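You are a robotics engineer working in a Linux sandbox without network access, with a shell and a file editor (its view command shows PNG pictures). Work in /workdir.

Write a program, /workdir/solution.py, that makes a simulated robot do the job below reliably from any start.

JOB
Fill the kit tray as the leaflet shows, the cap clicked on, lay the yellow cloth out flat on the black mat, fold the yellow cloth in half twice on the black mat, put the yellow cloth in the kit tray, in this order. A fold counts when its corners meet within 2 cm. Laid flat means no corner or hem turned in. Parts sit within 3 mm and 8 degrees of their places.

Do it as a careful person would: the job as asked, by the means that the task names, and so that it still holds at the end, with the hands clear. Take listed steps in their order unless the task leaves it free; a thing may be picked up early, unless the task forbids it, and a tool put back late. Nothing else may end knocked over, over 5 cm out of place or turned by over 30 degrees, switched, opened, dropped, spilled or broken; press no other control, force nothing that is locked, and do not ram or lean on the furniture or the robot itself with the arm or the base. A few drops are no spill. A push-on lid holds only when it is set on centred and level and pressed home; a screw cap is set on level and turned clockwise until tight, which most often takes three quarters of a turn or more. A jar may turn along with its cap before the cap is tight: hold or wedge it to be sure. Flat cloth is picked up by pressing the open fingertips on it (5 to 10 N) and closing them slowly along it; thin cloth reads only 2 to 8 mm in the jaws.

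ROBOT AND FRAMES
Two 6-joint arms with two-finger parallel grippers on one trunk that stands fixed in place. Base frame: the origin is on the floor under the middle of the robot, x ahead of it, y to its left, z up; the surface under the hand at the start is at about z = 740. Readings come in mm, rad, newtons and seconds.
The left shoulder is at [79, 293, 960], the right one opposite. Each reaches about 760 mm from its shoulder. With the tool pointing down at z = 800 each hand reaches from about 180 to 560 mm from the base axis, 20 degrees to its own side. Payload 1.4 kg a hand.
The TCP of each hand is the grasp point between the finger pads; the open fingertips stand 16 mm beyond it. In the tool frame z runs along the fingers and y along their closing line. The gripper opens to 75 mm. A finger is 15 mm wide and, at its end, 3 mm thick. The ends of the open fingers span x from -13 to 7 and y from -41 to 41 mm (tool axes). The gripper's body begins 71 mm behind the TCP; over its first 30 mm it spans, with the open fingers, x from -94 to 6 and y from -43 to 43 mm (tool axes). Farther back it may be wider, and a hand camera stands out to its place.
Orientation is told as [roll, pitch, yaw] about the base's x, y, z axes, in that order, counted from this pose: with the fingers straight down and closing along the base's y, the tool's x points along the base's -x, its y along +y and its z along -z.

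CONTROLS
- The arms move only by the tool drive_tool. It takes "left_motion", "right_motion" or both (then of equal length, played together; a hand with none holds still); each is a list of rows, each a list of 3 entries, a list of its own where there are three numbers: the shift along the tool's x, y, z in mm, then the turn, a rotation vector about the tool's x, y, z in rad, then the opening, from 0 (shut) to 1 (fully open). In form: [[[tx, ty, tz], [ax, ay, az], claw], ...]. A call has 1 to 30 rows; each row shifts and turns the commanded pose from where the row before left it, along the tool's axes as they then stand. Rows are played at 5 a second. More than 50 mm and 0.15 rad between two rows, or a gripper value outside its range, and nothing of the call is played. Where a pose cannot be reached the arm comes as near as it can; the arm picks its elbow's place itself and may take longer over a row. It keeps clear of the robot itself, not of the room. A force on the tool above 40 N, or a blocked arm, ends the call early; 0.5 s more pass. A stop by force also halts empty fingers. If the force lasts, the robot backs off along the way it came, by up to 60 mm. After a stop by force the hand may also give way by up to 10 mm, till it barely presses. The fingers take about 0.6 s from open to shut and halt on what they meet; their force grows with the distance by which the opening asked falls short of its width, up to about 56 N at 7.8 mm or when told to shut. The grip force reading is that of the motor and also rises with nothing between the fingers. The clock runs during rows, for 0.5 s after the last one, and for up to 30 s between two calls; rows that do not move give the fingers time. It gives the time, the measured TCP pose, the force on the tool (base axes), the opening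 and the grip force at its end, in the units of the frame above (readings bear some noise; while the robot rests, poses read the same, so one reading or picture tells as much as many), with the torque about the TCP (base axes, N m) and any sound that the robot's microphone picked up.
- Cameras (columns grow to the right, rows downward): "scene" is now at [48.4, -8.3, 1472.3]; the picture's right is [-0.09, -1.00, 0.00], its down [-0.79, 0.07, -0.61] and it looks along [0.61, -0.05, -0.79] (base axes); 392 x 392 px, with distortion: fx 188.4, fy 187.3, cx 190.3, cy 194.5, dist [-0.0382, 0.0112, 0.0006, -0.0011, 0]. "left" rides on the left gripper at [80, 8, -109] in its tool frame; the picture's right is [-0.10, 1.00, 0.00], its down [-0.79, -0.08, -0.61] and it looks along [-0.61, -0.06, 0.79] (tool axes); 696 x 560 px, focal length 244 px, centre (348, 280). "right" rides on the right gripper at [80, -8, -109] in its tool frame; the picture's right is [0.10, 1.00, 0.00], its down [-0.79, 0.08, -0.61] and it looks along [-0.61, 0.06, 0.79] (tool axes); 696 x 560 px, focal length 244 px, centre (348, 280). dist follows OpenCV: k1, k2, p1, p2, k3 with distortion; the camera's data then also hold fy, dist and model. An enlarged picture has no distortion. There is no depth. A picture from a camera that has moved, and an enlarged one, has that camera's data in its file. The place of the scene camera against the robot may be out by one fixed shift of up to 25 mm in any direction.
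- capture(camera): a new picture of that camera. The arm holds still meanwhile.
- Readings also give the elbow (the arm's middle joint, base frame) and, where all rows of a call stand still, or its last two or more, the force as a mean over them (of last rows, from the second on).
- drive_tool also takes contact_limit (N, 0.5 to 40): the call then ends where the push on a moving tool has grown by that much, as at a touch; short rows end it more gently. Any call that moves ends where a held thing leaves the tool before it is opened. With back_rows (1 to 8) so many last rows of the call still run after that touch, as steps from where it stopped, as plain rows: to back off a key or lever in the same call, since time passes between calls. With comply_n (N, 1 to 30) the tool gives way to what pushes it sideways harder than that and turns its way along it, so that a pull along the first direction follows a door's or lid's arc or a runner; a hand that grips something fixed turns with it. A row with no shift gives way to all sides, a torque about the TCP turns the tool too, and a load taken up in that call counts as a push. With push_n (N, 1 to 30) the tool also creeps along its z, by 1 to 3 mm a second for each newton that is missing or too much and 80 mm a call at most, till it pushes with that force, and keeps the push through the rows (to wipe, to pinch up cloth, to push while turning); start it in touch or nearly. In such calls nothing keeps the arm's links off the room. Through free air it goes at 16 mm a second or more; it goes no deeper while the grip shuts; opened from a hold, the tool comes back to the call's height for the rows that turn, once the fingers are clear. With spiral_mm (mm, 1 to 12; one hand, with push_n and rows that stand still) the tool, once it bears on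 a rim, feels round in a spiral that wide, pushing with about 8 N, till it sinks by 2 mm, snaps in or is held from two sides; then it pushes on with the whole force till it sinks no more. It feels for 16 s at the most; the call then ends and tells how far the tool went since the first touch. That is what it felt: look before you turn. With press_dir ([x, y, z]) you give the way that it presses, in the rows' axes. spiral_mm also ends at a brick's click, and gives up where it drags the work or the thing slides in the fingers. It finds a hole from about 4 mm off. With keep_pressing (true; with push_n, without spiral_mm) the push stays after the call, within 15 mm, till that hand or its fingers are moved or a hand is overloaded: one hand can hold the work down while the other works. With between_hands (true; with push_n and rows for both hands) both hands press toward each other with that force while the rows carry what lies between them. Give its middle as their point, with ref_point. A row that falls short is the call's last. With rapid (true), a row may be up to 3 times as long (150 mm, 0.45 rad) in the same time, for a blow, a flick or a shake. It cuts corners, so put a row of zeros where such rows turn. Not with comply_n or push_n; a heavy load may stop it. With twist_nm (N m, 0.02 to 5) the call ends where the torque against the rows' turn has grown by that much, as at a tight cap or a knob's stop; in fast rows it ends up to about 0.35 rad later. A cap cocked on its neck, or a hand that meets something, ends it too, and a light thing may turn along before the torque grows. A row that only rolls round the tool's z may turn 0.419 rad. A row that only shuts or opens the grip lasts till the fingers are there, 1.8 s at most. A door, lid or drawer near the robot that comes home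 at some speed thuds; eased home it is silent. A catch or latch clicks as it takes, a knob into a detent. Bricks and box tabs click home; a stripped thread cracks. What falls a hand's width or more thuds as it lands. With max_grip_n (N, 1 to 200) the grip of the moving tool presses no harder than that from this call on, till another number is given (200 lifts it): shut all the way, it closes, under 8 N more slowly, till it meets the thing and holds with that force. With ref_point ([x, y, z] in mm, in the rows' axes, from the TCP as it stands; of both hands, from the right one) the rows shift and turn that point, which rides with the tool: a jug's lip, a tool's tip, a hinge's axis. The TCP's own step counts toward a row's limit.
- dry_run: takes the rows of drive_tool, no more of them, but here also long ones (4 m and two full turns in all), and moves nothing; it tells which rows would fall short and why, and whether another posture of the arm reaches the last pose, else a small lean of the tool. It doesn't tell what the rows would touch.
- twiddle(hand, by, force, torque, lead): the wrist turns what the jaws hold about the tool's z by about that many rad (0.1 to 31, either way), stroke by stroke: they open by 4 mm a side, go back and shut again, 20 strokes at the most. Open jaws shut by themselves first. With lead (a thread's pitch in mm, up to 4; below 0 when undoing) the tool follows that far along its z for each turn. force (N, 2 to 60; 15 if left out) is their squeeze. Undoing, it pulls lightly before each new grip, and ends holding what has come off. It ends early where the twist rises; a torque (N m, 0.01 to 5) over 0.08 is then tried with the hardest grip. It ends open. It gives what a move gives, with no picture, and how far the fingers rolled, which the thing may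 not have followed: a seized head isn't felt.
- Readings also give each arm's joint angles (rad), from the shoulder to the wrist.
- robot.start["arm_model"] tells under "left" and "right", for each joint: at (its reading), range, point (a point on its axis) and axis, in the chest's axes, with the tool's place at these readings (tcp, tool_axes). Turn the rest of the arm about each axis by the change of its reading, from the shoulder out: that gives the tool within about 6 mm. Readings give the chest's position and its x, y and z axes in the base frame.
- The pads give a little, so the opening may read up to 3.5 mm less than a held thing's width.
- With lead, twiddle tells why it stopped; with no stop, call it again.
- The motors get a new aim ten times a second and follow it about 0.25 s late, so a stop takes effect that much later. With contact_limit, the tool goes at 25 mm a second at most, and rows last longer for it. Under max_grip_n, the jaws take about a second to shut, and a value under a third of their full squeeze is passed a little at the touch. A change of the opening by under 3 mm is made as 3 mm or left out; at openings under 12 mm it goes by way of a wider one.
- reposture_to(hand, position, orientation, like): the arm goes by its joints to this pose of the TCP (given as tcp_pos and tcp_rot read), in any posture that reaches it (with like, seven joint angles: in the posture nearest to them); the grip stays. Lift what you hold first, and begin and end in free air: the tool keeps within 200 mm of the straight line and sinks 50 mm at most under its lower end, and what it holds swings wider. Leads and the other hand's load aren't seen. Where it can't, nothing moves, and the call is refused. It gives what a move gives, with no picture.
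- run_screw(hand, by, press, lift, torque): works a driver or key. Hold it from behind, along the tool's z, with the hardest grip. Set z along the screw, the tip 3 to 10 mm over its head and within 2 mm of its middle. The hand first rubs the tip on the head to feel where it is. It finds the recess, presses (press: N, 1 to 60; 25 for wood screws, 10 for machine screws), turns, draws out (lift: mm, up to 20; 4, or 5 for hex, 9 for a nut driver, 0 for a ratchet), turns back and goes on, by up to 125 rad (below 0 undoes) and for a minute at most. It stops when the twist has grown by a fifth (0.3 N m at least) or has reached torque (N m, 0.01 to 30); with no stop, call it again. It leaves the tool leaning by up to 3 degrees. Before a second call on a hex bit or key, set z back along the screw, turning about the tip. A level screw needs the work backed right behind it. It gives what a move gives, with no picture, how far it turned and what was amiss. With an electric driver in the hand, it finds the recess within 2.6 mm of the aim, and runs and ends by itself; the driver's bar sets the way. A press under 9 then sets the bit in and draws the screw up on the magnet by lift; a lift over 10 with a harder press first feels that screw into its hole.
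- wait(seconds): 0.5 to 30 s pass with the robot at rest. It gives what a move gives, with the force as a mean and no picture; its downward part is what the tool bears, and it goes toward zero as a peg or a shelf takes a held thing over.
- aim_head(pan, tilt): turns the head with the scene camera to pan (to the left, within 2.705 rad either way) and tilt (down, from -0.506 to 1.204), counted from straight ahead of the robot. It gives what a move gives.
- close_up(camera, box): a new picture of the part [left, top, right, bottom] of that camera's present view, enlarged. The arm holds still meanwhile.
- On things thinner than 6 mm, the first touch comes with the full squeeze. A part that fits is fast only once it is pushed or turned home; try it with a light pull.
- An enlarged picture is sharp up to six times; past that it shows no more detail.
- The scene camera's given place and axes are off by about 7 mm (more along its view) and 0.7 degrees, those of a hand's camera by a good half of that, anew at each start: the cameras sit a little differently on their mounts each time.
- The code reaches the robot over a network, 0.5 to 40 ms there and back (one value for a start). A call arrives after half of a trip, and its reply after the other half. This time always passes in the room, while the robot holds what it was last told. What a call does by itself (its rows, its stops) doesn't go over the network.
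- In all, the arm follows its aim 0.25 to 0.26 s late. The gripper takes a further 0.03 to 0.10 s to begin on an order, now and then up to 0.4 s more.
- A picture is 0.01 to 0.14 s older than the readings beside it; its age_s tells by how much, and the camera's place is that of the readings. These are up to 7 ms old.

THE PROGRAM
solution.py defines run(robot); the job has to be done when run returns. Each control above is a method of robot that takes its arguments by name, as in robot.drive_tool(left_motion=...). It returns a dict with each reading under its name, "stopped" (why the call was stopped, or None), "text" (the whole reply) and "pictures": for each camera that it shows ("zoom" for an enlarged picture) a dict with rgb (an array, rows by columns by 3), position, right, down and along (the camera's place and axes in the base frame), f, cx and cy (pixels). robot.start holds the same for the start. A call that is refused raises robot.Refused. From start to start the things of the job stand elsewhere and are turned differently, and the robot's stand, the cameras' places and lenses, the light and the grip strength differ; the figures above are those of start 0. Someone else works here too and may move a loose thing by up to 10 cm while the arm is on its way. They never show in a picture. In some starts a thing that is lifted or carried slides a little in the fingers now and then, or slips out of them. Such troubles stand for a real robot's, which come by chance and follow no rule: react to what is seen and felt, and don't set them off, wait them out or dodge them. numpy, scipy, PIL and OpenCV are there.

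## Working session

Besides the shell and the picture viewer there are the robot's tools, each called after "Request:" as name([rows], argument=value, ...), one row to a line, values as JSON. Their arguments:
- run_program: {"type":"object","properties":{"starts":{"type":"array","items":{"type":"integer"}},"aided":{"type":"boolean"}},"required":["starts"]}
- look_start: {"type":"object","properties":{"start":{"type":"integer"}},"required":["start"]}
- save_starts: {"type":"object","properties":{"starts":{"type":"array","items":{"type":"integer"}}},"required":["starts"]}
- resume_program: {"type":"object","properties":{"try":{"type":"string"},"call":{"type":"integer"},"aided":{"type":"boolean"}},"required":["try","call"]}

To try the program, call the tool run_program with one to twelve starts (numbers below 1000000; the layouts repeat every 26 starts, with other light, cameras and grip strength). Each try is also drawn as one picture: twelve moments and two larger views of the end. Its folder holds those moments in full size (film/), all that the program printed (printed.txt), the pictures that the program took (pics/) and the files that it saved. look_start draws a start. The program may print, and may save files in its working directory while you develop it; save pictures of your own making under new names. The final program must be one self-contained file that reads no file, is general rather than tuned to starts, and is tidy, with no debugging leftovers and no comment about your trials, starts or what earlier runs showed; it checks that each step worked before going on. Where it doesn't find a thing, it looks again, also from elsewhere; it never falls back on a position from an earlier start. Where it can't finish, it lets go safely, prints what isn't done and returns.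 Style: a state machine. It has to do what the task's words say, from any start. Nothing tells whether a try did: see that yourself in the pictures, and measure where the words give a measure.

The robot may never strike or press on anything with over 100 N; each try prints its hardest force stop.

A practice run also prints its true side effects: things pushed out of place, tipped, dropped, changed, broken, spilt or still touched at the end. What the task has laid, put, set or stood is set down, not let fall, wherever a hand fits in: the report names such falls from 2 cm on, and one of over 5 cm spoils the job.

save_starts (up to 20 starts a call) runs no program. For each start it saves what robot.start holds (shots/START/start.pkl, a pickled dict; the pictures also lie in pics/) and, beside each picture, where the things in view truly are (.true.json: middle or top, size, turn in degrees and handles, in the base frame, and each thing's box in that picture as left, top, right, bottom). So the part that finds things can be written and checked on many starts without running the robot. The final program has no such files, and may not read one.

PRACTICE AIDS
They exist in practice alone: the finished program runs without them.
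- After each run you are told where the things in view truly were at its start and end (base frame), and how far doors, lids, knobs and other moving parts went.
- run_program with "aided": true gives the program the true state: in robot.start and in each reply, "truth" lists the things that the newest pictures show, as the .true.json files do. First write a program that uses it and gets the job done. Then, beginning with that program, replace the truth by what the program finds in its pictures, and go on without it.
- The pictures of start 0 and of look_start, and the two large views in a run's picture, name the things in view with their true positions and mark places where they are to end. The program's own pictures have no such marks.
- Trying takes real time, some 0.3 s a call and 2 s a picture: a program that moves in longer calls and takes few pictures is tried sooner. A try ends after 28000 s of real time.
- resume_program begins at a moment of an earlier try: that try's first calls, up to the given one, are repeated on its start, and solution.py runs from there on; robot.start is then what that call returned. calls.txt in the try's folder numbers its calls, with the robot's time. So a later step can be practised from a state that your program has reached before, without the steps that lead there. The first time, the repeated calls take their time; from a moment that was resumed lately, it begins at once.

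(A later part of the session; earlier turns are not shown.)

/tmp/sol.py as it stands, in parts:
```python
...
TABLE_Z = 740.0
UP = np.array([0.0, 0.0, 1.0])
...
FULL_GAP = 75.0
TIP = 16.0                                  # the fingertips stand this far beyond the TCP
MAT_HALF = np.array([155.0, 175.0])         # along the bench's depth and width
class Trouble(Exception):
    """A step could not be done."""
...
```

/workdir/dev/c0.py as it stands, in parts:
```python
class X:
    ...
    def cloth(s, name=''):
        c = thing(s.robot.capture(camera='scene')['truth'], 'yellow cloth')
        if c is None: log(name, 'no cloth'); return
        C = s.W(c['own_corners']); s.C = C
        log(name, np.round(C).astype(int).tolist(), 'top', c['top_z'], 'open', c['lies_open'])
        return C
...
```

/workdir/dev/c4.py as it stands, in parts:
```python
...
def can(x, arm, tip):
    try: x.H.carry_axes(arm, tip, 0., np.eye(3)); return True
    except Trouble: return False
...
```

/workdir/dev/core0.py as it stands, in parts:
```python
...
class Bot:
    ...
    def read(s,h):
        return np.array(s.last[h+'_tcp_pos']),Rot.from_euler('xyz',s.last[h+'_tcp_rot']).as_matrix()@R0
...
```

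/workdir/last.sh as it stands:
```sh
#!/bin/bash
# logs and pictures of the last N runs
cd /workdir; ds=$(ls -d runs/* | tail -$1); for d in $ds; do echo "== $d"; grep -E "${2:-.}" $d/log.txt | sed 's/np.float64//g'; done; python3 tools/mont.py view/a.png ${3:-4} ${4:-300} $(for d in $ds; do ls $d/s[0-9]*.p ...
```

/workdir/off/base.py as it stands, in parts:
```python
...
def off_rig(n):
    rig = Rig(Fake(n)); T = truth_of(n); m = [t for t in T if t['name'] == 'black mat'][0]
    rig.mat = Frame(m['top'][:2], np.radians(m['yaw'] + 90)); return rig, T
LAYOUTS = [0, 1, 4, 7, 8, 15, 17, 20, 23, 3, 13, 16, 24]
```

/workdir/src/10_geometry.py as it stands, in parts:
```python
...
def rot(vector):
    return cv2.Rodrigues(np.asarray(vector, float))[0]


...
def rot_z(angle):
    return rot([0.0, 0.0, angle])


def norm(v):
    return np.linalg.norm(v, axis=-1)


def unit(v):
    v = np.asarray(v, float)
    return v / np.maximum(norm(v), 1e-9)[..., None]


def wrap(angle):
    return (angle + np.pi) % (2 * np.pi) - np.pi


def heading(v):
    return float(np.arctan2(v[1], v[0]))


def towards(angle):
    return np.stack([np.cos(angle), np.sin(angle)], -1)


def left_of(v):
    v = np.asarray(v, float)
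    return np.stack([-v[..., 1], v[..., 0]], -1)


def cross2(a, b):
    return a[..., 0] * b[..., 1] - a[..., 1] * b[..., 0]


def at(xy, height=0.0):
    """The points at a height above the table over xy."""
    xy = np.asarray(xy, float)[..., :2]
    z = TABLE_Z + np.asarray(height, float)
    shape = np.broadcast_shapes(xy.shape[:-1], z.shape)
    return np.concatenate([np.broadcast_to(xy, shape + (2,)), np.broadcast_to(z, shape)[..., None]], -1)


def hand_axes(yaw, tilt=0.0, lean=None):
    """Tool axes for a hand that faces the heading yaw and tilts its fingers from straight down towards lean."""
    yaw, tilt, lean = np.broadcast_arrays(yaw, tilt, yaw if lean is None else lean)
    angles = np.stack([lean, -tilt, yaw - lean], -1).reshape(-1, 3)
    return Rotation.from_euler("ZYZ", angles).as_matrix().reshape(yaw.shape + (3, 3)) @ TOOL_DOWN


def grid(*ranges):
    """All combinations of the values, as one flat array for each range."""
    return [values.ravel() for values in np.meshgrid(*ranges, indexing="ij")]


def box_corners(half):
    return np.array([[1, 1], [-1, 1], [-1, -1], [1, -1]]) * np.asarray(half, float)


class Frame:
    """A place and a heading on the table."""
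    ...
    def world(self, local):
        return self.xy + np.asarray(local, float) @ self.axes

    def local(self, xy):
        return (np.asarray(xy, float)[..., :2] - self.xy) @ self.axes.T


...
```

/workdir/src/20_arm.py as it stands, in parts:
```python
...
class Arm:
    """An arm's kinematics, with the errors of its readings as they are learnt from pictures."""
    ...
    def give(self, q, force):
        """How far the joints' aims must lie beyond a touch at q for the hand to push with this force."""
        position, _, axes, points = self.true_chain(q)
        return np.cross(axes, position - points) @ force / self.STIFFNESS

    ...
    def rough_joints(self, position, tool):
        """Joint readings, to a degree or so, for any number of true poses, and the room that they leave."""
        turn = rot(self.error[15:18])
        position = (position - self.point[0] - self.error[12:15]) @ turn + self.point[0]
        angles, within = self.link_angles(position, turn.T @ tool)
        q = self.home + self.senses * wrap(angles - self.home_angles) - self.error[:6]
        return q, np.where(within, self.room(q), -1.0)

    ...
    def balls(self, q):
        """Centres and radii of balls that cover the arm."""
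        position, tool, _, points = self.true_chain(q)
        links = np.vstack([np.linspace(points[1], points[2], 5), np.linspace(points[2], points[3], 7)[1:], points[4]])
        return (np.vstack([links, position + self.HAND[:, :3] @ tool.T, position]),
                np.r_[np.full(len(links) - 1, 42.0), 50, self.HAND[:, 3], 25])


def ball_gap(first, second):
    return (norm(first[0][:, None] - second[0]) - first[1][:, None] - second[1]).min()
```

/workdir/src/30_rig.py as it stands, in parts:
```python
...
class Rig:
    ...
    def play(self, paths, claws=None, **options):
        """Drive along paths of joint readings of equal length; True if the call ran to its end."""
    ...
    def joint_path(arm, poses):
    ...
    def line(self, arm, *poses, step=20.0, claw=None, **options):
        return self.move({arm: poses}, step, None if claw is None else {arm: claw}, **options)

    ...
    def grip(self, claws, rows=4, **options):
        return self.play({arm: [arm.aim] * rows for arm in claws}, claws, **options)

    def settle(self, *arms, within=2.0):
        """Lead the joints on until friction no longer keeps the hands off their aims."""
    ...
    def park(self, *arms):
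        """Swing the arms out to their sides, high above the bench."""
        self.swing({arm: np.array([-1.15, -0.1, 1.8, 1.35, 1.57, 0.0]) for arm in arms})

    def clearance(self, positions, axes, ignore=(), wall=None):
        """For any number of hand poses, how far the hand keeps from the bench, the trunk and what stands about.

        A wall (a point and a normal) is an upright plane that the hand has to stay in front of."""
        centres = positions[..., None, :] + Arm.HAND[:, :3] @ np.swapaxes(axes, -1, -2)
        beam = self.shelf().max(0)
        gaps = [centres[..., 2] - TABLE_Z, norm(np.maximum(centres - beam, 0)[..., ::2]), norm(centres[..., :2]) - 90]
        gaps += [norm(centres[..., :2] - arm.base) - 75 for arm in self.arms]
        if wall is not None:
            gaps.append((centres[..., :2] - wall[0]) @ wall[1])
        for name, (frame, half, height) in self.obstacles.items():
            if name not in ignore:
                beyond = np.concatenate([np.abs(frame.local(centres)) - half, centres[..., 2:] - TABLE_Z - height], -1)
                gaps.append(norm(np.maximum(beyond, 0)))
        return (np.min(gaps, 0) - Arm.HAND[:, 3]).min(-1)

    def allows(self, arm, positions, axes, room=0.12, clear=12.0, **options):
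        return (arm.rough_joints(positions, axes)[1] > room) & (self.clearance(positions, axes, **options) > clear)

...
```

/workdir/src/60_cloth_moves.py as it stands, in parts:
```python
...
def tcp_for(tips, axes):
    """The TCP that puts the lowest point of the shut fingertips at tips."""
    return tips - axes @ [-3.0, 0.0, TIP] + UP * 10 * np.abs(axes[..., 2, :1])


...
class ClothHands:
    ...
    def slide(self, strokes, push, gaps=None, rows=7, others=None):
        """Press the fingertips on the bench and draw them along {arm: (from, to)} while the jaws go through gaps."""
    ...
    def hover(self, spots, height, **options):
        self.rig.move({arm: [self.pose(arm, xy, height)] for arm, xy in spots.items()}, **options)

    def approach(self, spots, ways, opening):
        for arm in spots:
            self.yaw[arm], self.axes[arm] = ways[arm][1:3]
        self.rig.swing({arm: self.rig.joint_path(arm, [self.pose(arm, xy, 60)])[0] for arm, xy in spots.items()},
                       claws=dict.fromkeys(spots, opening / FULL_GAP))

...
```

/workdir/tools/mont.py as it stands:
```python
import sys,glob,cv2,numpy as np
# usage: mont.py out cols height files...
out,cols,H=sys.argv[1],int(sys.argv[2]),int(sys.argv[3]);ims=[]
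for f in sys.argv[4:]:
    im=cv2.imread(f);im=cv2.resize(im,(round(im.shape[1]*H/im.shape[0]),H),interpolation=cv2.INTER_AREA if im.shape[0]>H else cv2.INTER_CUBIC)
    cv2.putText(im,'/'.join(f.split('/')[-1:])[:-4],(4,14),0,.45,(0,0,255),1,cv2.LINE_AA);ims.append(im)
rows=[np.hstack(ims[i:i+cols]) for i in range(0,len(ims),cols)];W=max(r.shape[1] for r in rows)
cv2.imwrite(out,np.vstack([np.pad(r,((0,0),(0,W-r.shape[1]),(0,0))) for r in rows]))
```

```bash
cd /workdir; ./last.sh 2 . 4 400 | cut -c1-200
```

```text
== runs/098_start14
PARAMS f='zipper', end='right', alpha=60, t2=.4
before [[471, -238, 753], [463, -236, 749], [474, 13, 741], [464, 11, 754]] top 754.0 open 0.51
floor [0.59 0.   2.43]
skim [([-0.5, -1.0, -1.6], -5), ([-0.6, -0.5, -0.2], 4)]
skim [([-1.3, 0.9, -0.4], 2), ([1.3, 1.2, 0.1], 5), ([3.0, 1.1, 0.2], 13), ([2.8, 0.7, 0.4], 8)]
in [[471, -238, 753], [464, -235, 749], [474, 13, 741], [464, 11, 754]] top 758.0 open 0.5
skim [([1.2, -1.1, 0.1], 2), ([-0.3, -0.4, 0.4], 3), ([0.0, 0.8, -0.7], 2)]
slid [[570, -186, 751], [562, -189, 749], [444, 27, 741], [436, 20, 754]] top 759.0 open 0.51
pinch 2.2
gripped [[571, -186, 752], [563, -189, 749], [444, 27, 741], [436, 20, 754]] top 763.0 open 0.51
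corners from tip [[113.0, 34.0], [105.0, 31.0]]
mid [[494, -97, 778], [473, -108, 770], [454, 21, 741], [444, 16, 754]] top 866.0 open 0.28
over [[433, 91, 744], [429, 70, 743], [454, 17, 741], [442, 12, 754]] top 778.0 open 0.3
   rel [(44, 6, 4), (23, 10, 3), (-31, -14, 1), (-36, -2, 14)] near [21. 21. 18. 18.] max 80.0
CRASH on + offset, axes), **options)
           ~~~~~~~~~^^^^^^^^^^^^^^^^^^^^^^^^^^^^^^^^^^^^^^^^^^^
  File "solution.py", line 614, in line
    return self.move({arm: poses}, step, None if claw is None else {arm: claw}, **options)
           ~~~~~~~~~^^^^^^^^^^^^^^^^^^^^^^^^^^^^^^^^^^^^^^^^^^^^^^^^^^^^^^^^^^^^^^^^^^^^^^
  File "solution.py", line 611, in move
    return self.play({arm: self.joint_path(arm, poses[arm]) for arm in goals}, claws, **options)
                           ~~~~~~~~~~~~~~~^^^^^^^^^^^^^^^^^
  File "solution.py", line 596, in joint_path
    raise Trouble(f"the {arm.name} hand cannot reach {np.round(pose[0])}")
<run_path>.Trouble: the right hand cannot reach [321.  85. 783.]
== runs/099_start14
PARAMS f='zipper', end='right', alpha=45, t2=.5, pinned=130
before [[471, -238, 753], [463, -236, 749], [474, 13, 741], [464, 11, 754]] top 754.0 open 0.51
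pin 0.3 0.2 0.0 36.791711096302706
floor [0.38 0.04 2.34]
skim [([-2.4, -0.4, -1.2], -2), ([2.8, -0.7, 0.3], 2)]
skim [([-1.4, 0.7, -0.6], 4), ([2.5, 1.9, 0.4], 3), ([4.5, 1.5, 0.3], 11), ([-3.0, -3.3, 0.3], 0)]
in [[472, -237, 753], [464, -235, 749], [474, 13, 741], [464, 11, 754]] top 757.0 open 0.5
skim [([0.8, 0.1, 0.2], 3), ([-0.4, -0.2, -0.9], 2), ([0.1, 0.4, -0.4], 2)]
slid [[482, -227, 759], [476, -223, 756], [473, 14, 741], [463, 11, 754]] top 765.0 open 0.49
pinch 2.6
gripped [[474, -230, 756], [472, -228, 754], [473, 14, 741], [463, 12, 754]] top 773.0 open 0.49
corners from tip [[12.0, -10.0], [10.0, -8.0]]
mid [[469, -108, 856], [470, -109, 854], [471, 19, 741], [461, 16, 754]] top 856.0 open 0.32
over [[470, 20, 763], [472, 19, 762], [468, 25, 741], [458, 18, 754]] top 786.0 open 0.26
   rel [(-1, -3, 23), (-2, -5, 22), (4, -1, 1), (-2, 9, 14)] near [ 2.  2. 18. 15.] max 23.0
CRASH on + offset, axes), **options)
           ~~~~~~~~~^^^^^^^^^^^^^^^^^^^^^^^^^^^^^^^^^^^^^^^^^^^
  File "solution.py", line 614, in line
    return self.move({arm: poses}, step, None if claw is None else {arm: claw}, **options)
           ~~~~~~~~~^^^^^^^^^^^^^^^^^^^^^^^^^^^^^^^^^^^^^^^^^^^^^^^^^^^^^^^^^^^^^^^^^^^^^^
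  File "solution.py", line 611, in move
    return self.play({arm: self.joint_path(arm, poses[arm]) for arm in goals}, claws, **options)
                           ~~~~~~~~~~~~~~~^^^^^^^^^^^^^^^^^
  File "solution.py", line 596, in joint_path
    raise Trouble(f"the {arm.name} hand cannot reach {np.round(pose[0])}")
<run_path>.Trouble: the right hand cannot reach [445.  25. 780.]
```

View /workdir/view/a.png

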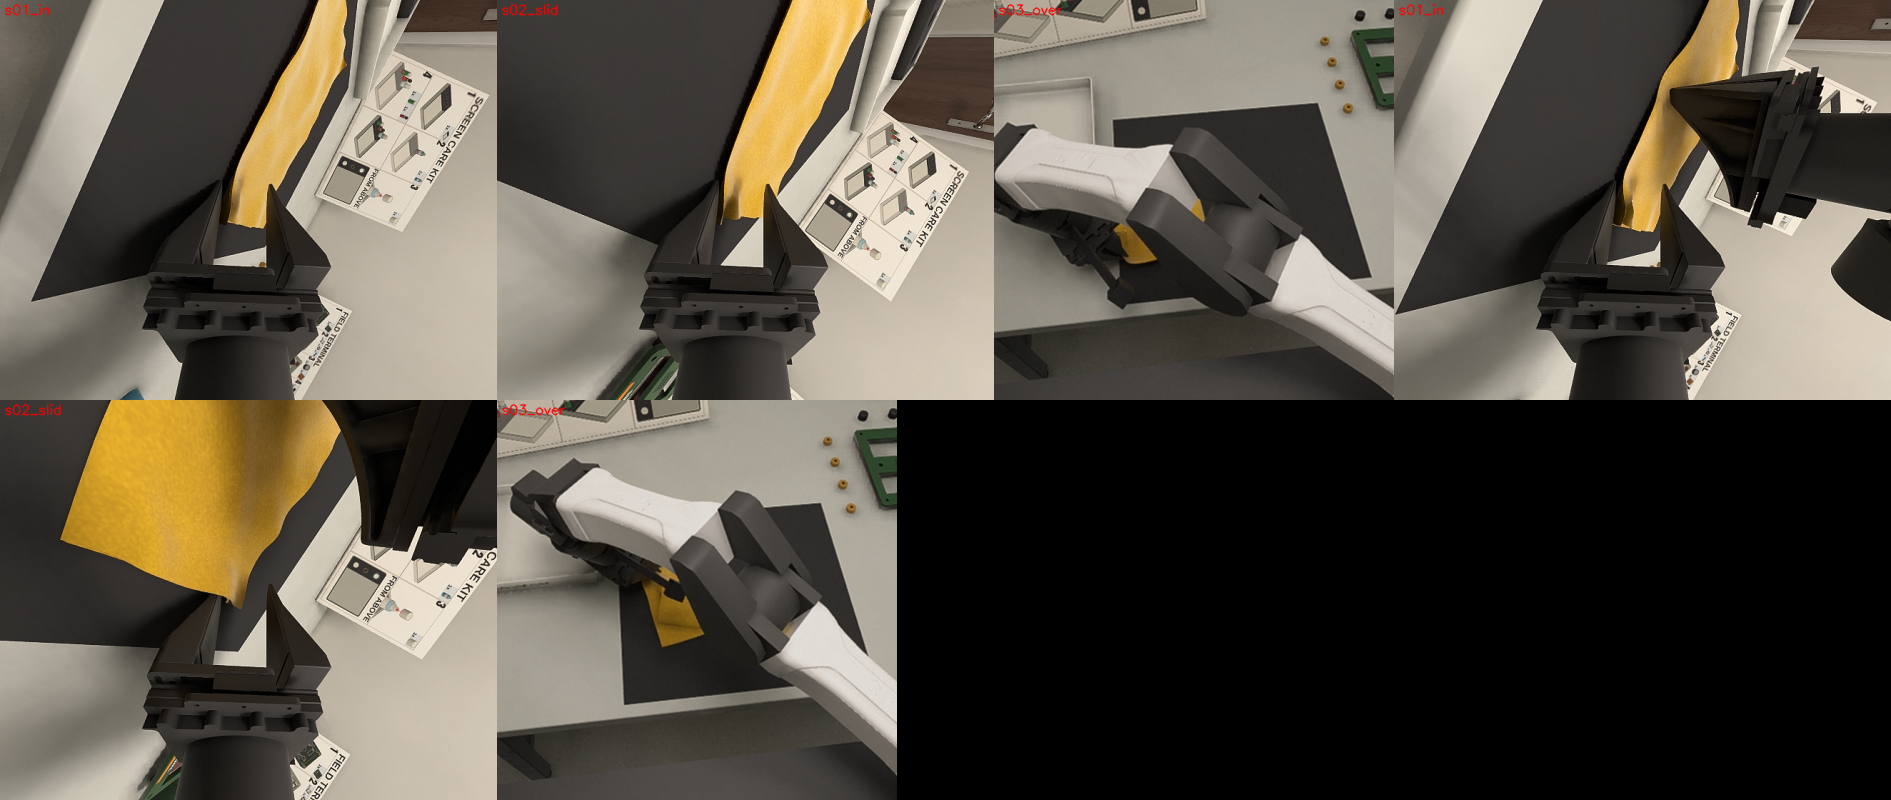

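```bash
cd /workdir; cat off/base.py; cat b.sh; python3 - <<'EOF'
import sys; sys.path.insert(0,'off')
from base import *
np.set_printoptions(linewidth=200, suppress=True)
for n in range(26):
    rig, T = off_rig(n); M = rig.mat
    s = f"{n:2d} mat {M.xy.round()} {np.degrees(M.yaw):.0f} "
    for t in T:
        if t['name'] in ('screen spray','spray cap','dust brush','swab tube','yellow cloth') and 'centre' in t: s += f"| {t['name'].split()[-1][:3]} {M.local(t['centre']).round().astype(int).tolist()}"
        if t['name'] == 'kit tray' and 'centre' in t: s += f"| tray {M.local(t['centre']).round().astype(int).tolist()} {wrap(np.radians(t['yaw']+90)-M.yaw)*57.3:.0f} W{np.round(t['centre'][:2]).astype(int).tolist()}"
    print(s)
EOF
```

```text
import glob, pickle, json, sys
for f in sorted(glob.glob('/workdir/src/*.py')): exec(compile(open(f).read(), f, 'exec'))
exec(open('/workdir/dev/dbg.py').read())
class Fake:
    def __init__(s, n): s.start = pickle.load(open(f'/workdir/shots/{n}/start.pkl', 'rb'))
def truth_of(n):
    d = json.load(open(f'/workdir/shots/{n}/pics/000_scene.true.json')); return d if isinstance(d, list) else d.get('things', d)
def off_rig(n):
    rig = Rig(Fake(n)); T = truth_of(n); m = [t for t in T if t['name'] == 'black mat'][0]
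    rig.mat = Frame(m['top'][:2], np.radians(m['yaw'] + 90)); return rig, T
LAYOUTS = [0, 1, 4, 7, 8, 15, 17, 20, 23, 3, 13, 16, 24]
#!/bin/bash
cd /workdir; cat src/*.py "$@" > solution.py; python3 -m py_compile solution.py
 0 mat [ 422. -135.] 0 | spr [169, 27]| bru [229, 115]| tub [-7, 45]| cap [168, -50]| clo [-71, 285]| tray [123, 320] 0 W[545, 185]
 1 mat [372.  65.] 0 | spr [80, -14]| bru [259, -83]| tub [241, -25]| cap [0, 66]| clo [-90, 312]| tray [123, 320] 0 W[495, 385]
 2 mat [372.  65.] 0 | spr [131, -85]| bru [13, 69]| tub [210, 10]| cap [270, 180]| clo [-84, 240]| tray [123, 320] 0 W[495, 385]
 3 mat [ 344. -182.] -45 | spr [70, -46]| bru [213, -125]| tub [163, 47]| cap [188, 151]| clo [-103, 260]| tray [124, 320] 0 W[658, -43]
 4 mat [422. 115.] 0 | spr [18, 74]| bru [205, -155]| tub [199, 77]| cap [26, -94]| clo [-51, 329]| tray [123, 320] 0 W[545, 435]
 5 mat [ 344. -182.] -45 | spr [42, 132]| bru [276, 36]| tub [20, 38]| cap [69, -60]| clo [-51, 298]| tray [124, 320] 0 W[658, -43]
 6 mat [ 344. -182.] -45 | spr [45, 125]| bru [221, 91]| tub [97, 22]| cap [224, -52]| clo [-80, 264]
 7 mat [ 372. -185.] 0 | spr [-29, 149]| bru [86, -209]| tub [189, -136]| cap [266, -81]| clo [-64, 282]| tray [123, 320] 0 W[495, 135]
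 8 mat [ 422. -235.] 0 | spr [227, 17]| bru [81, -24]| tub [146, 158]| cap [-9, 155]| clo [-68, 246]| tray [123, 320] 0 W[545, 85]
 9 mat [ 422. -135.] 0 | spr [174, 107]| bru [250, 37]| tub [127, -170]| cap [88, 61]| clo [-64, 232]| tray [123, 320] 0 W[545, 185]
10 mat [ 422. -135.] 0 | spr [190, -101]| bru [269, 226]| tub [38, 57]| cap [168, 83]| clo [-70, 329]| tray [123, 320] 0 W[545, 185]
11 mat [ 422. -135.] 0 | spr [135, 135]| bru [237, -130]| tub [-24, 25]| cap [-23, -44]| clo [-85, 315]| tray [123, 320] 0 W[545, 185]
12 mat [ 422. -135.] 0 | spr [227, -28]| bru [210, 56]| tub [227, 144]| cap [-7, 5]| clo [-81, 330]| tray [123, 320] 0 W[545, 185]
13 mat [ 344. -111.] -45 | spr [-25, 114]| bru [175, 118]| tub [248, -70]| cap [170, -16]| clo [-72, 242]
14 mat [ 422. -135.] 0 | spr [218, -84]| bru [163, -38]| tub [169, 47]| cap [67, 22]| clo [-60, 333]| tray [123, 320] 0 W[545, 185]
15 mat [372. -85.] 0 | spr [-12, 72]| bru [18, -16]| tub [277, 75]| cap [102, -64]| clo [-80, 358]| tray [123, 320] 0 W[495, 235]
16 mat [ 309. -146.] -45 | spr [217, 117]| bru [172, -111]| tub [200, 46]| cap [127, 11]| clo [-49, 299]| tray [123, 320] 0 W[622, -7]
17 mat [372. 215.] 0 | spr [295, 132]| bru [223, -46]| tub [88, -222]| cap [197, 110]| clo [-64, 304]| tray [123, 320] 0 W[495, 535]
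18 mat [ 344. -111.] -45 | spr [228, -37]| bru [55, 4]| tub [291, 42]| cap [178, 78]| clo [-85, 238]
19 mat [ 344. -111.] -45 | spr [133, 49]| bru [185, 11]| tub [46, -83]| cap [261, -49]| clo [-76, 322]
20 mat [472. -85.] 0 | spr [308, -85]| bru [28, -81]| tub [127, -133]| cap [16, -17]| clo [-48, 219]| tray [123, 320] 0 W[595, 235]
21 mat [ 422. -135.] 0 | spr [232, -2]| bru [238, -121]| tub [-12, -132]| cap [121, 70]| clo [-87, 346]| tray [123, 320] 0 W[545, 185]
22 mat [ 372. -185.] 0 | spr [218, -57]| bru [188, 84]| tub [51, -26]| cap [-23, 46]| clo [-47, 239]| tray [123, 320] 0 W[495, 135]
23 mat [ 472. -185.] 0 | spr [95, -92]| bru [23, 39]| tub [143, 86]| cap [57, -218]| clo [-59, 305]| tray [123, 320] 0 W[595, 135]
24 mat [ 380. -146.] -45 | spr [217, 53]| bru [127, -47]| tub [242, -134]| cap [79, 99]| clo [-64, 240]
25 mat [ 344. -111.] -45 | spr [30, 56]| bru [139, -47]| tub [202, -129]| cap [277, 120]| clo [-107, 313]| tray [127, 234] -179 W[599, -35]
```

```bash
cd /workdir; python3 - <<'EOF'
s = open('src/30_rig.py').read()
s = s.replace('''    def clearance(self, positions, axes, ignore=(), wall=None):''','''    def clearance(self, positions, axes, ignore=(), wall=None, skim=0.0):''')
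s = s.replace('''        A wall (a point and a normal) is an upright plane that the hand has to stay in front of."""''','''        A wall (a point and a normal) is an upright plane that the hand has to stay in front of.
        The bench counts as lower by skim."""''')
s = s.replace("gaps = [centres[..., 2] - TABLE_Z, norm","gaps = [centres[..., 2] - TABLE_Z + skim, norm")
open('src/30_rig.py','w').write(s)
EOF
cat > src/62_folding.py <<'EOF'


# ---------------------------------------------------------------- gripping folded cloth by its faces

JAW_GAP = 40.0
CORNER_BITE = np.array([20.0, 20.0])        # the lower fingertip's aim, from the open edge and from the loose corners' side


def jaw_axes(way, tilt, branch):
    """Axes of a hand whose fingers lean towards the heading way, one finger above the other."""
    return hand_axes(way + branch * np.pi / 2, tilt, way)


def jaw_tcp(xy, height, axes, gap=JAW_GAP):
    """The TCP that puts the tip of the lower finger at this place."""
    return tcp_for(at(xy, height), axes) + axes[..., 1] * np.sign(axes[..., 2:, 1]) * (gap / 2 + 3)


def jaw_tip(arm):
    position, axes = arm.pose
    return position - jaw_tcp([0, 0], -TABLE_Z, axes, arm.gap)


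class Hem:
    """An open edge of folded cloth, from the end of the fold to the loose corners; width is the cloth's, across it.

    A finger that has slipped under the fold can run along it and so get under all layers at the corners."""

    def __init__(self, folded, loose, inward, width):
        self.folded, self.loose, self.inward, self.width = folded, loose, inward, width
        self.sense = np.sign(cross2(inward, loose - folded))
        self.along = left_of(inward) * self.sense
        self.door = folded + inward * 22
        self.corner = loose + inward * CORNER_BITE[0] - self.along * CORNER_BITE[1]

    def way(self, angle):
        """The heading that is turned by this angle from along the hem towards the cloth."""
        return heading(self.along) - self.sense * angle


class Slip:
    """How one hand gets to grip a hem's loose corners while the other pins the cloth down."""

    def __init__(self, arm, hem, branch, entry, grip, cost):
        self.arm, self.hem, self.branch, self.entry, self.grip, self.cost = arm, hem, branch, entry, grip, cost
        self.pin = self.landing = None

    def axes(self, share):
        angle, tilt = self.entry + (self.grip - self.entry) * share
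        return jaw_axes(self.hem.way(angle), tilt, self.branch)

    def doorstep(self, depth):
        return self.hem.door + towards(self.hem.way(self.entry[0])) * depth

    def turned(self, turn, tilt, twist=0.0):
        """The hand's axes when the gripped corners have been turned over, like a page, by this angle."""
        way = self.hem.way(self.grip[0])
        bend = (np.pi / 2 - tilt) * np.cos(turn)
        return (rot_z(twist) @ rot(np.r_[left_of(self.hem.inward), 0] * turn) @ rot(np.r_[left_of(towards(way)), 0] * bend)
                @ jaw_axes(way, np.pi / 2, self.branch))

    def page_poses(self, start, end, height=112.0):
        """The hand's poses for taking the gripped corners in an arc from start to end."""
        poses = []
        for turn in np.linspace(0, np.pi, 11)[1:]:
            share = (1 - np.cos(turn)) / 2
            axes = self.turned(turn, self.grip[1] if turn < np.pi / 2 else self.landing[0], self.landing[1] * share)
            tip = at(start + (end - start) * share, 14 + (height - 14) * np.sin(turn))
            poses.append((tip - axes @ [-3.0, 0.0, TIP], axes))
        return poses


class FoldHands(ClothHands):
    """Grips the loose corners of folded cloth between the flats of the fingers, which leaves no crease."""

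    def cheapest(self, arm, axes, cost, stations):
        """The index of the cheapest axes that allow the lower fingertip at each (xy, height, gap), or None."""
        good = np.all([self.rig.allows(arm, jaw_tcp(xy, height, axes, gap), axes, 0.13, 8, skim=14)
                       for xy, height, gap in stations], 0)
        return np.flatnonzero(good)[cost[good].argmin()] if good.any() else None

    def slip_plan(self, arm, hem, branch, turning=False):
        angle, tilt = grid(np.arange(0.5, 1.01, 0.1), [0.85, 0.9])
        cost = 3 * (angle - 0.7) ** 2 + 2 * (0.9 - tilt)
        before = hem.door - towards(hem.way(angle)) * 15
        i = self.cheapest(arm, jaw_axes(hem.way(angle), tilt, branch), cost,
                          [(before, 0, JAW_GAP), (before, 50, JAW_GAP), (hem.door + hem.along * 12, 0, JAW_GAP)])
        if i is None:
            return None
        entry, entry_cost = np.array([angle[i], tilt[i]]), cost[i]
        angle, tilt = grid(np.arange(0.6, 1.11, 0.1), [0.7, 0.8, 0.9])
        cost = entry_cost + 2 * (angle - 0.85) ** 2 + (0.9 - tilt)
        plans = []
        for _ in range(3 if turning else 1):
            i = self.cheapest(arm, jaw_axes(hem.way(angle), tilt, branch), cost,
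                              [(hem.corner, 0, JAW_GAP), (hem.corner, 5, 3), (hem.corner, 50, 3)])
            if i is None or cost[i] == np.inf:
                break
            plan = Slip(arm, hem, branch, entry, np.array([angle[i], tilt[i]]), cost[i])
            if not turning or self.plan_landing(plan):
                plans.append(plan)
            cost = np.where(angle < angle[i], cost, np.inf)
        return min(plans, key=lambda plan: plan.cost, default=None)

    def plan_landing(self, plan):
        hem = plan.hem
        end = hem.corner + hem.inward * (hem.width - 2 * CORNER_BITE[0])
        tilt, twist = grid(np.arange(0.4, 0.91, 0.1), np.arange(-3, 4) * 0.1)
        cost = 0.6 * np.abs(0.8 - tilt) + 8 * twist ** 2
        way = hem.way(-plan.grip[0]) + twist
        out = end + hem.inward * 22 - towards(way) * 8
        i = self.cheapest(plan.arm, jaw_axes(way, tilt, -plan.branch), cost,
                          [(end + hem.inward * 10, 10, 3), (end, 45, 3), (out, 10, 25), (out, 40, 25)])
        if i is None:
            return False
        plan.landing, plan.cost = (tilt[i], twist[i]), plan.cost + cost[i]
        positions, axes = map(np.array, zip(*plan.page_poses(hem.corner, end)))
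        return self.rig.allows(plan.arm, positions, axes, 0.1, 8, skim=14).all()

    def plan_pin(self, plan):
        """Find where and how the other hand can press the cloth down; True if it can."""
        rig, hem, other = self.rig, plan.hem, self.rig.other(plan.arm)
        passing = [plan.arm.balls(plan.arm.rough_joints(jaw_tcp(xy, height, axes), axes)[0]) for xy, height, axes in
                   ((plan.doorstep(0), 0, plan.axes(0)), (plan.doorstep(-15), 50, plan.axes(0)), (hem.corner, 0, plan.axes(1)))]
        passing = np.vstack([centres for centres, _ in passing]), np.hstack([radii for _, radii in passing])
        for depth, height in itertools.product(np.minimum([115, 140], hem.width - 22), (35, 65)):
            xy = hem.folded + hem.inward * depth + hem.along * height
            out = heading(xy - other.base)
            swing, tilt, lean = grid(np.arange(-3, 4) * 0.5, np.arange(0, 0.91, 0.15), np.arange(-2, 3) * 0.5)
            axes = hand_axes(out + swing, tilt, out + lean)
            good = np.all([rig.allows(other, tcp_for(at(xy, h), axes), axes) for h in (0, 62)], 0)
            joints = other.rough_joints(tcp_for(at(xy), axes), axes)[0]
            centres = tcp_for(at(xy), axes)[:, None] + Arm.HAND[:, :3] @ np.swapaxes(axes, -1, -2)
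            good &= (norm(centres[:, :, None] - passing[0]) - Arm.HAND[:, 3:] - passing[1]).min((1, 2)) > 16
            for i in sorted(np.flatnonzero(good), key=(tilt + 0.1 * swing ** 2).__getitem__)[:25]:
                if ball_gap(other.balls(joints[i]), passing) > 16:
                    plan.pin = (xy, axes[i])
                    return True
        return False

    def skim(self, arm, stations, rows):
        """Take the lower fingertip through (xy, height, axes), a few at a time, holding it to its line."""
        lead = np.zeros(3)
        for first in range(0, len(stations), rows):
            part = stations[first:first + rows]
            path = self.rig.joint_path(arm, [(jaw_tcp(xy, height, axes) + lead, axes) for xy, height, axes in part])
            if not self.rig.play({arm: path}):
                raise Trouble("a finger stuck on the mat")
            lead = lead + np.clip(0.7 * (at(*part[-1][:2]) - jaw_tip(arm)), -2, 2) + UP * 0.6 * (arm.force[2] > 9)

    def slip(self, plan, clearance=1.2):
        """Grip the hem's loose corners; gives the jaws' gap."""
        rig, arm, hem = self.rig, plan.arm, plan.hem
        other, (spot, upright) = rig.other(arm), plan.pin
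        self.approach({other: spot}, {other: (0, 0, upright)}, 0)
        self.hover({other: spot}, 25)
        rig.settle(other, within=3)
        self.hover({other: spot}, 4, step=7)
        self.slide({other: (spot, spot)}, 6, rows=2)

        axes, outside, inside = plan.axes(0), plan.doorstep(-15), plan.doorstep(14)
        above, near, touch = rig.joint_path(arm, [(jaw_tcp(outside, height, axes), axes) for height in (50, 12, 0)])
        rig.swing({arm: above}, claws={arm: JAW_GAP / FULL_GAP})
        rig.play({arm: [(above + near) / 2, near]})
        rig.settle(arm)
        rig.play({arm: [(near + touch) / 2, touch] + [touch + arm.give(touch, -UP * 5)] * 2})
        floor = jaw_tip(arm)[2] - TABLE_Z
        self.skim(arm, [(outside, floor + clearance + 1, axes), (outside, floor + clearance, axes)], 1)
        self.skim(arm, [(xy, floor + clearance, axes) for xy in np.linspace(outside, inside, 9)[1:]], 2)
        drift = hem.inward * ((hem.corner - inside) @ hem.inward)
        self.skim(arm, [(inside + (hem.corner - inside - drift) * share + drift * min(3 * share, 1), floor + 2.5,
                         plan.axes(min(3 * share, 1))) for share in np.linspace(0, 1, 13)[1:]], 4)
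        axes, gaps = plan.axes(1), np.r_[np.linspace(JAW_GAP, 3, 6), 3, 3]
        shutting = rig.joint_path(arm, [(jaw_tcp(hem.corner, floor + 4, axes, gap), axes) for gap in gaps])
        rig.play({arm: shutting}, {arm: (gaps - 3) / FULL_GAP})
        self.hover({other: spot}, 6)
        self.hover({other: spot}, 60)
        rig.park(other)
        return arm.gap

    def slip_out(self, arm, outward):
        """Open the jaws and draw the lower finger out from under the cloth."""
        position, axes = arm.goal
        position = position + axes[:, 1] * np.sign(axes[2, 1]) * 10
        self.rig.line(arm, (position, axes), claw=25 / FULL_GAP, step=4)
        position = position + np.r_[outward * 22 - unit(axes[:2, 2]) * 8, 3]
        self.rig.line(arm, (position, axes), (position + UP * 30, axes), step=8)

    def turn_page(self, plan, short=0.0):
        """Lay the gripped corners on those at the cloth's other end."""
        hem = plan.hem
        end = hem.corner + hem.inward * (hem.width - 2 * CORNER_BITE[0] - short)
        self.rig.line(plan.arm, *plan.page_poses(hem.corner, end))
        self.rig.settle(plan.arm)
        self.slip_out(plan.arm, hem.inward)
EOF
cat > off/feas2.py <<'EOF'
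import sys, time; sys.path.insert(0,'off')
from base import *
for n in LAYOUTS:
    rig, T = off_rig(n); M = rig.mat; H = FoldHands(rig); l, r = rig.arms; t0 = time.time()
    rig.obstacles['tray'] = (Frame(M.world([123, 320]), M.yaw), np.array([95, 125.]), 30)
    rig.obstacles['parts'] = (Frame(M.world([123, 412]), M.yaw), np.array([80, 20.]), 105)
    res = {}
    for deg in range(-45, 76, 15):
        b = towards(np.radians(deg)); e = left_of(b)
        for loc in itertools.product(np.arange(-90, 91, 30), np.arange(-100, 101, 25)):
            c = M.world(loc); fl, nl, nr, fr = Frame(c, np.radians(deg)).world(box_corners([63, 125]))
            if (np.abs(M.local(np.array([fl, nl, nr, fr]))) > MAT_HALF - 3).any(): continue
            lay = []
            for a in (l, r):
                R = jaw_axes(np.radians(deg), .72, np.array([1, -1])); p = c - b * 45 + e * a.side * 113
                lay.append(np.all([rig.allows(a, tcp_for(at(p - b * k, h), R), R, .16, 8, skim=14) for k, h in ((0, 6), (25, 25), (25, 70))], 0).any() and H.plan({a: c + b * 80 + e * a.side * 113}, {a: b}, .3) is not None)
            key = 'L' if all(lay) else '-'
            for a, hem, pad in ((r, Hem(nr, fr, e, 250), Hem(nl, fl, -e, 125)), (l, Hem(nl, fl, -e, 250), None)):
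                p = H.slip_plan(a, hem, hem.sense, True)
                if p and H.plan_pin(p):
                    key += a.name[0]
                    if pad:
                        ps = [q for q in (H.slip_plan(l, pad, br) for br in (1, -1)) if q and H.plan_pin(q)]
                        if ps: key += 'T'
            res.setdefault(deg, []).append(key)
    print(n, M.xy, round(time.time() - t0), {d: {k: v.count(k) for k in set(v) if len(k) > 1} for d, v in res.items()})
EOF
python3 off/feas2.py
```

```text
0 [ 422. -135.] 2 {-45: {}, -30: {}, -15: {'-rT': 3}, 0: {'LrT': 4, '-rT': 6}, 15: {'LrT': 6, '-r': 3}, 30: {'Lr': 2, '-r': 7}, 45: {'-r': 3}, 60: {'-r': 5}, 75: {}}
1 [372.  65.] 1 {-45: {'-l': 1}, -30: {'-l': 5}, -15: {'-l': 4}, 0: {'Ll': 1, '-l': 1}, 15: {}, 30: {'-r': 6}, 45: {'-r': 3}, 60: {'-r': 5}, 75: {}}
4 [422. 115.] 1 {-45: {'-l': 1}, -30: {'-l': 5}, -15: {'-l': 2, 'Ll': 4}, 0: {'Ll': 6, '-l': 3}, 15: {'Ll': 1, '-l': 2}, 30: {}, 45: {'-r': 2}, 60: {}, 75: {}}
7 [ 372. -185.] 1 {-45: {}, -30: {}, -15: {}, 0: {'LrT': 2, '-rT': 4}, 15: {'-r': 6}, 30: {'-r': 9}, 45: {'-r': 3}, 60: {'-r': 5}, 75: {}}
8 [ 422. -235.] 2 {-45: {}, -30: {}, -15: {'-rT': 6}, 0: {'-rT': 12}, 15: {'LrT': 2, '-r': 3, '-rT': 4}, 30: {'-r': 9}, 45: {'-r': 3}, 60: {'-r': 1}, 75: {}}
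15 [372. -85.] 1 {-45: {'-l': 1}, -30: {'-l': 1}, -15: {}, 0: {'LrT': 2, '-rT': 2}, 15: {'-r': 6}, 30: {'-r': 9}, 45: {'-r': 3}, 60: {'-r': 5}, 75: {}}
17 [372. 215.] 1 {-45: {'-l': 1}, -30: {'-l': 5}, -15: {'-l': 4}, 0: {'Ll': 1, '-l': 3}, 15: {}, 30: {}, 45: {}, 60: {}, 75: {}}
20 [472. -85.] 2 {-45: {}, -30: {'-l': 1}, -15: {}, 0: {'LrT': 7, '-rT': 1}, 15: {'LrT': 6, '-rT': 3}, 30: {'Lr': 3, 'LrT': 4, '-rT': 2}, 45: {'-r': 3}, 60: {}, 75: {}}
23 [ 472. -185.] 2 {-45: {}, -30: {}, -15: {'-rT': 6}, 0: {'LrT': 2, '-rT': 11}, 15: {'LrT': 8, '-rT': 1}, 30: {'-r': 5, '-rT': 4}, 45: {'-r': 2}, 60: {}, 75: {}}
3 [ 344. -182.] 1 {-45: {}, -30: {}, -15: {}, 0: {}, 15: {'-r': 3}, 30: {'-r': 6}, 45: {'-r': 6}, 60: {'-r': 3}, 75: {}}
13 [ 344. -111.] 1 {-45: {'-l': 1}, -30: {}, -15: {}, 0: {}, 15: {'-r': 3}, 30: {'-r': 6}, 45: {'-r': 6}, 60: {'-r': 3}, 75: {}}
16 [ 309. -146.] 1 {-45: {}, -30: {}, -15: {}, 0: {}, 15: {'-r': 1}, 30: {'-r': 4}, 45: {'-r': 4}, 60: {'-r': 2}, 75: {}}
24 [ 380. -146.] 1 {-45: {'-l': 2}, -30: {}, -15: {'-rT': 1}, 0: {'-rT': 1}, 15: {'LrT': 1, '-r': 4}, 30: {'Lr': 1, '-r': 6}, 45: {'-r': 8}, 60: {'-r': 4}, 75: {}}
```

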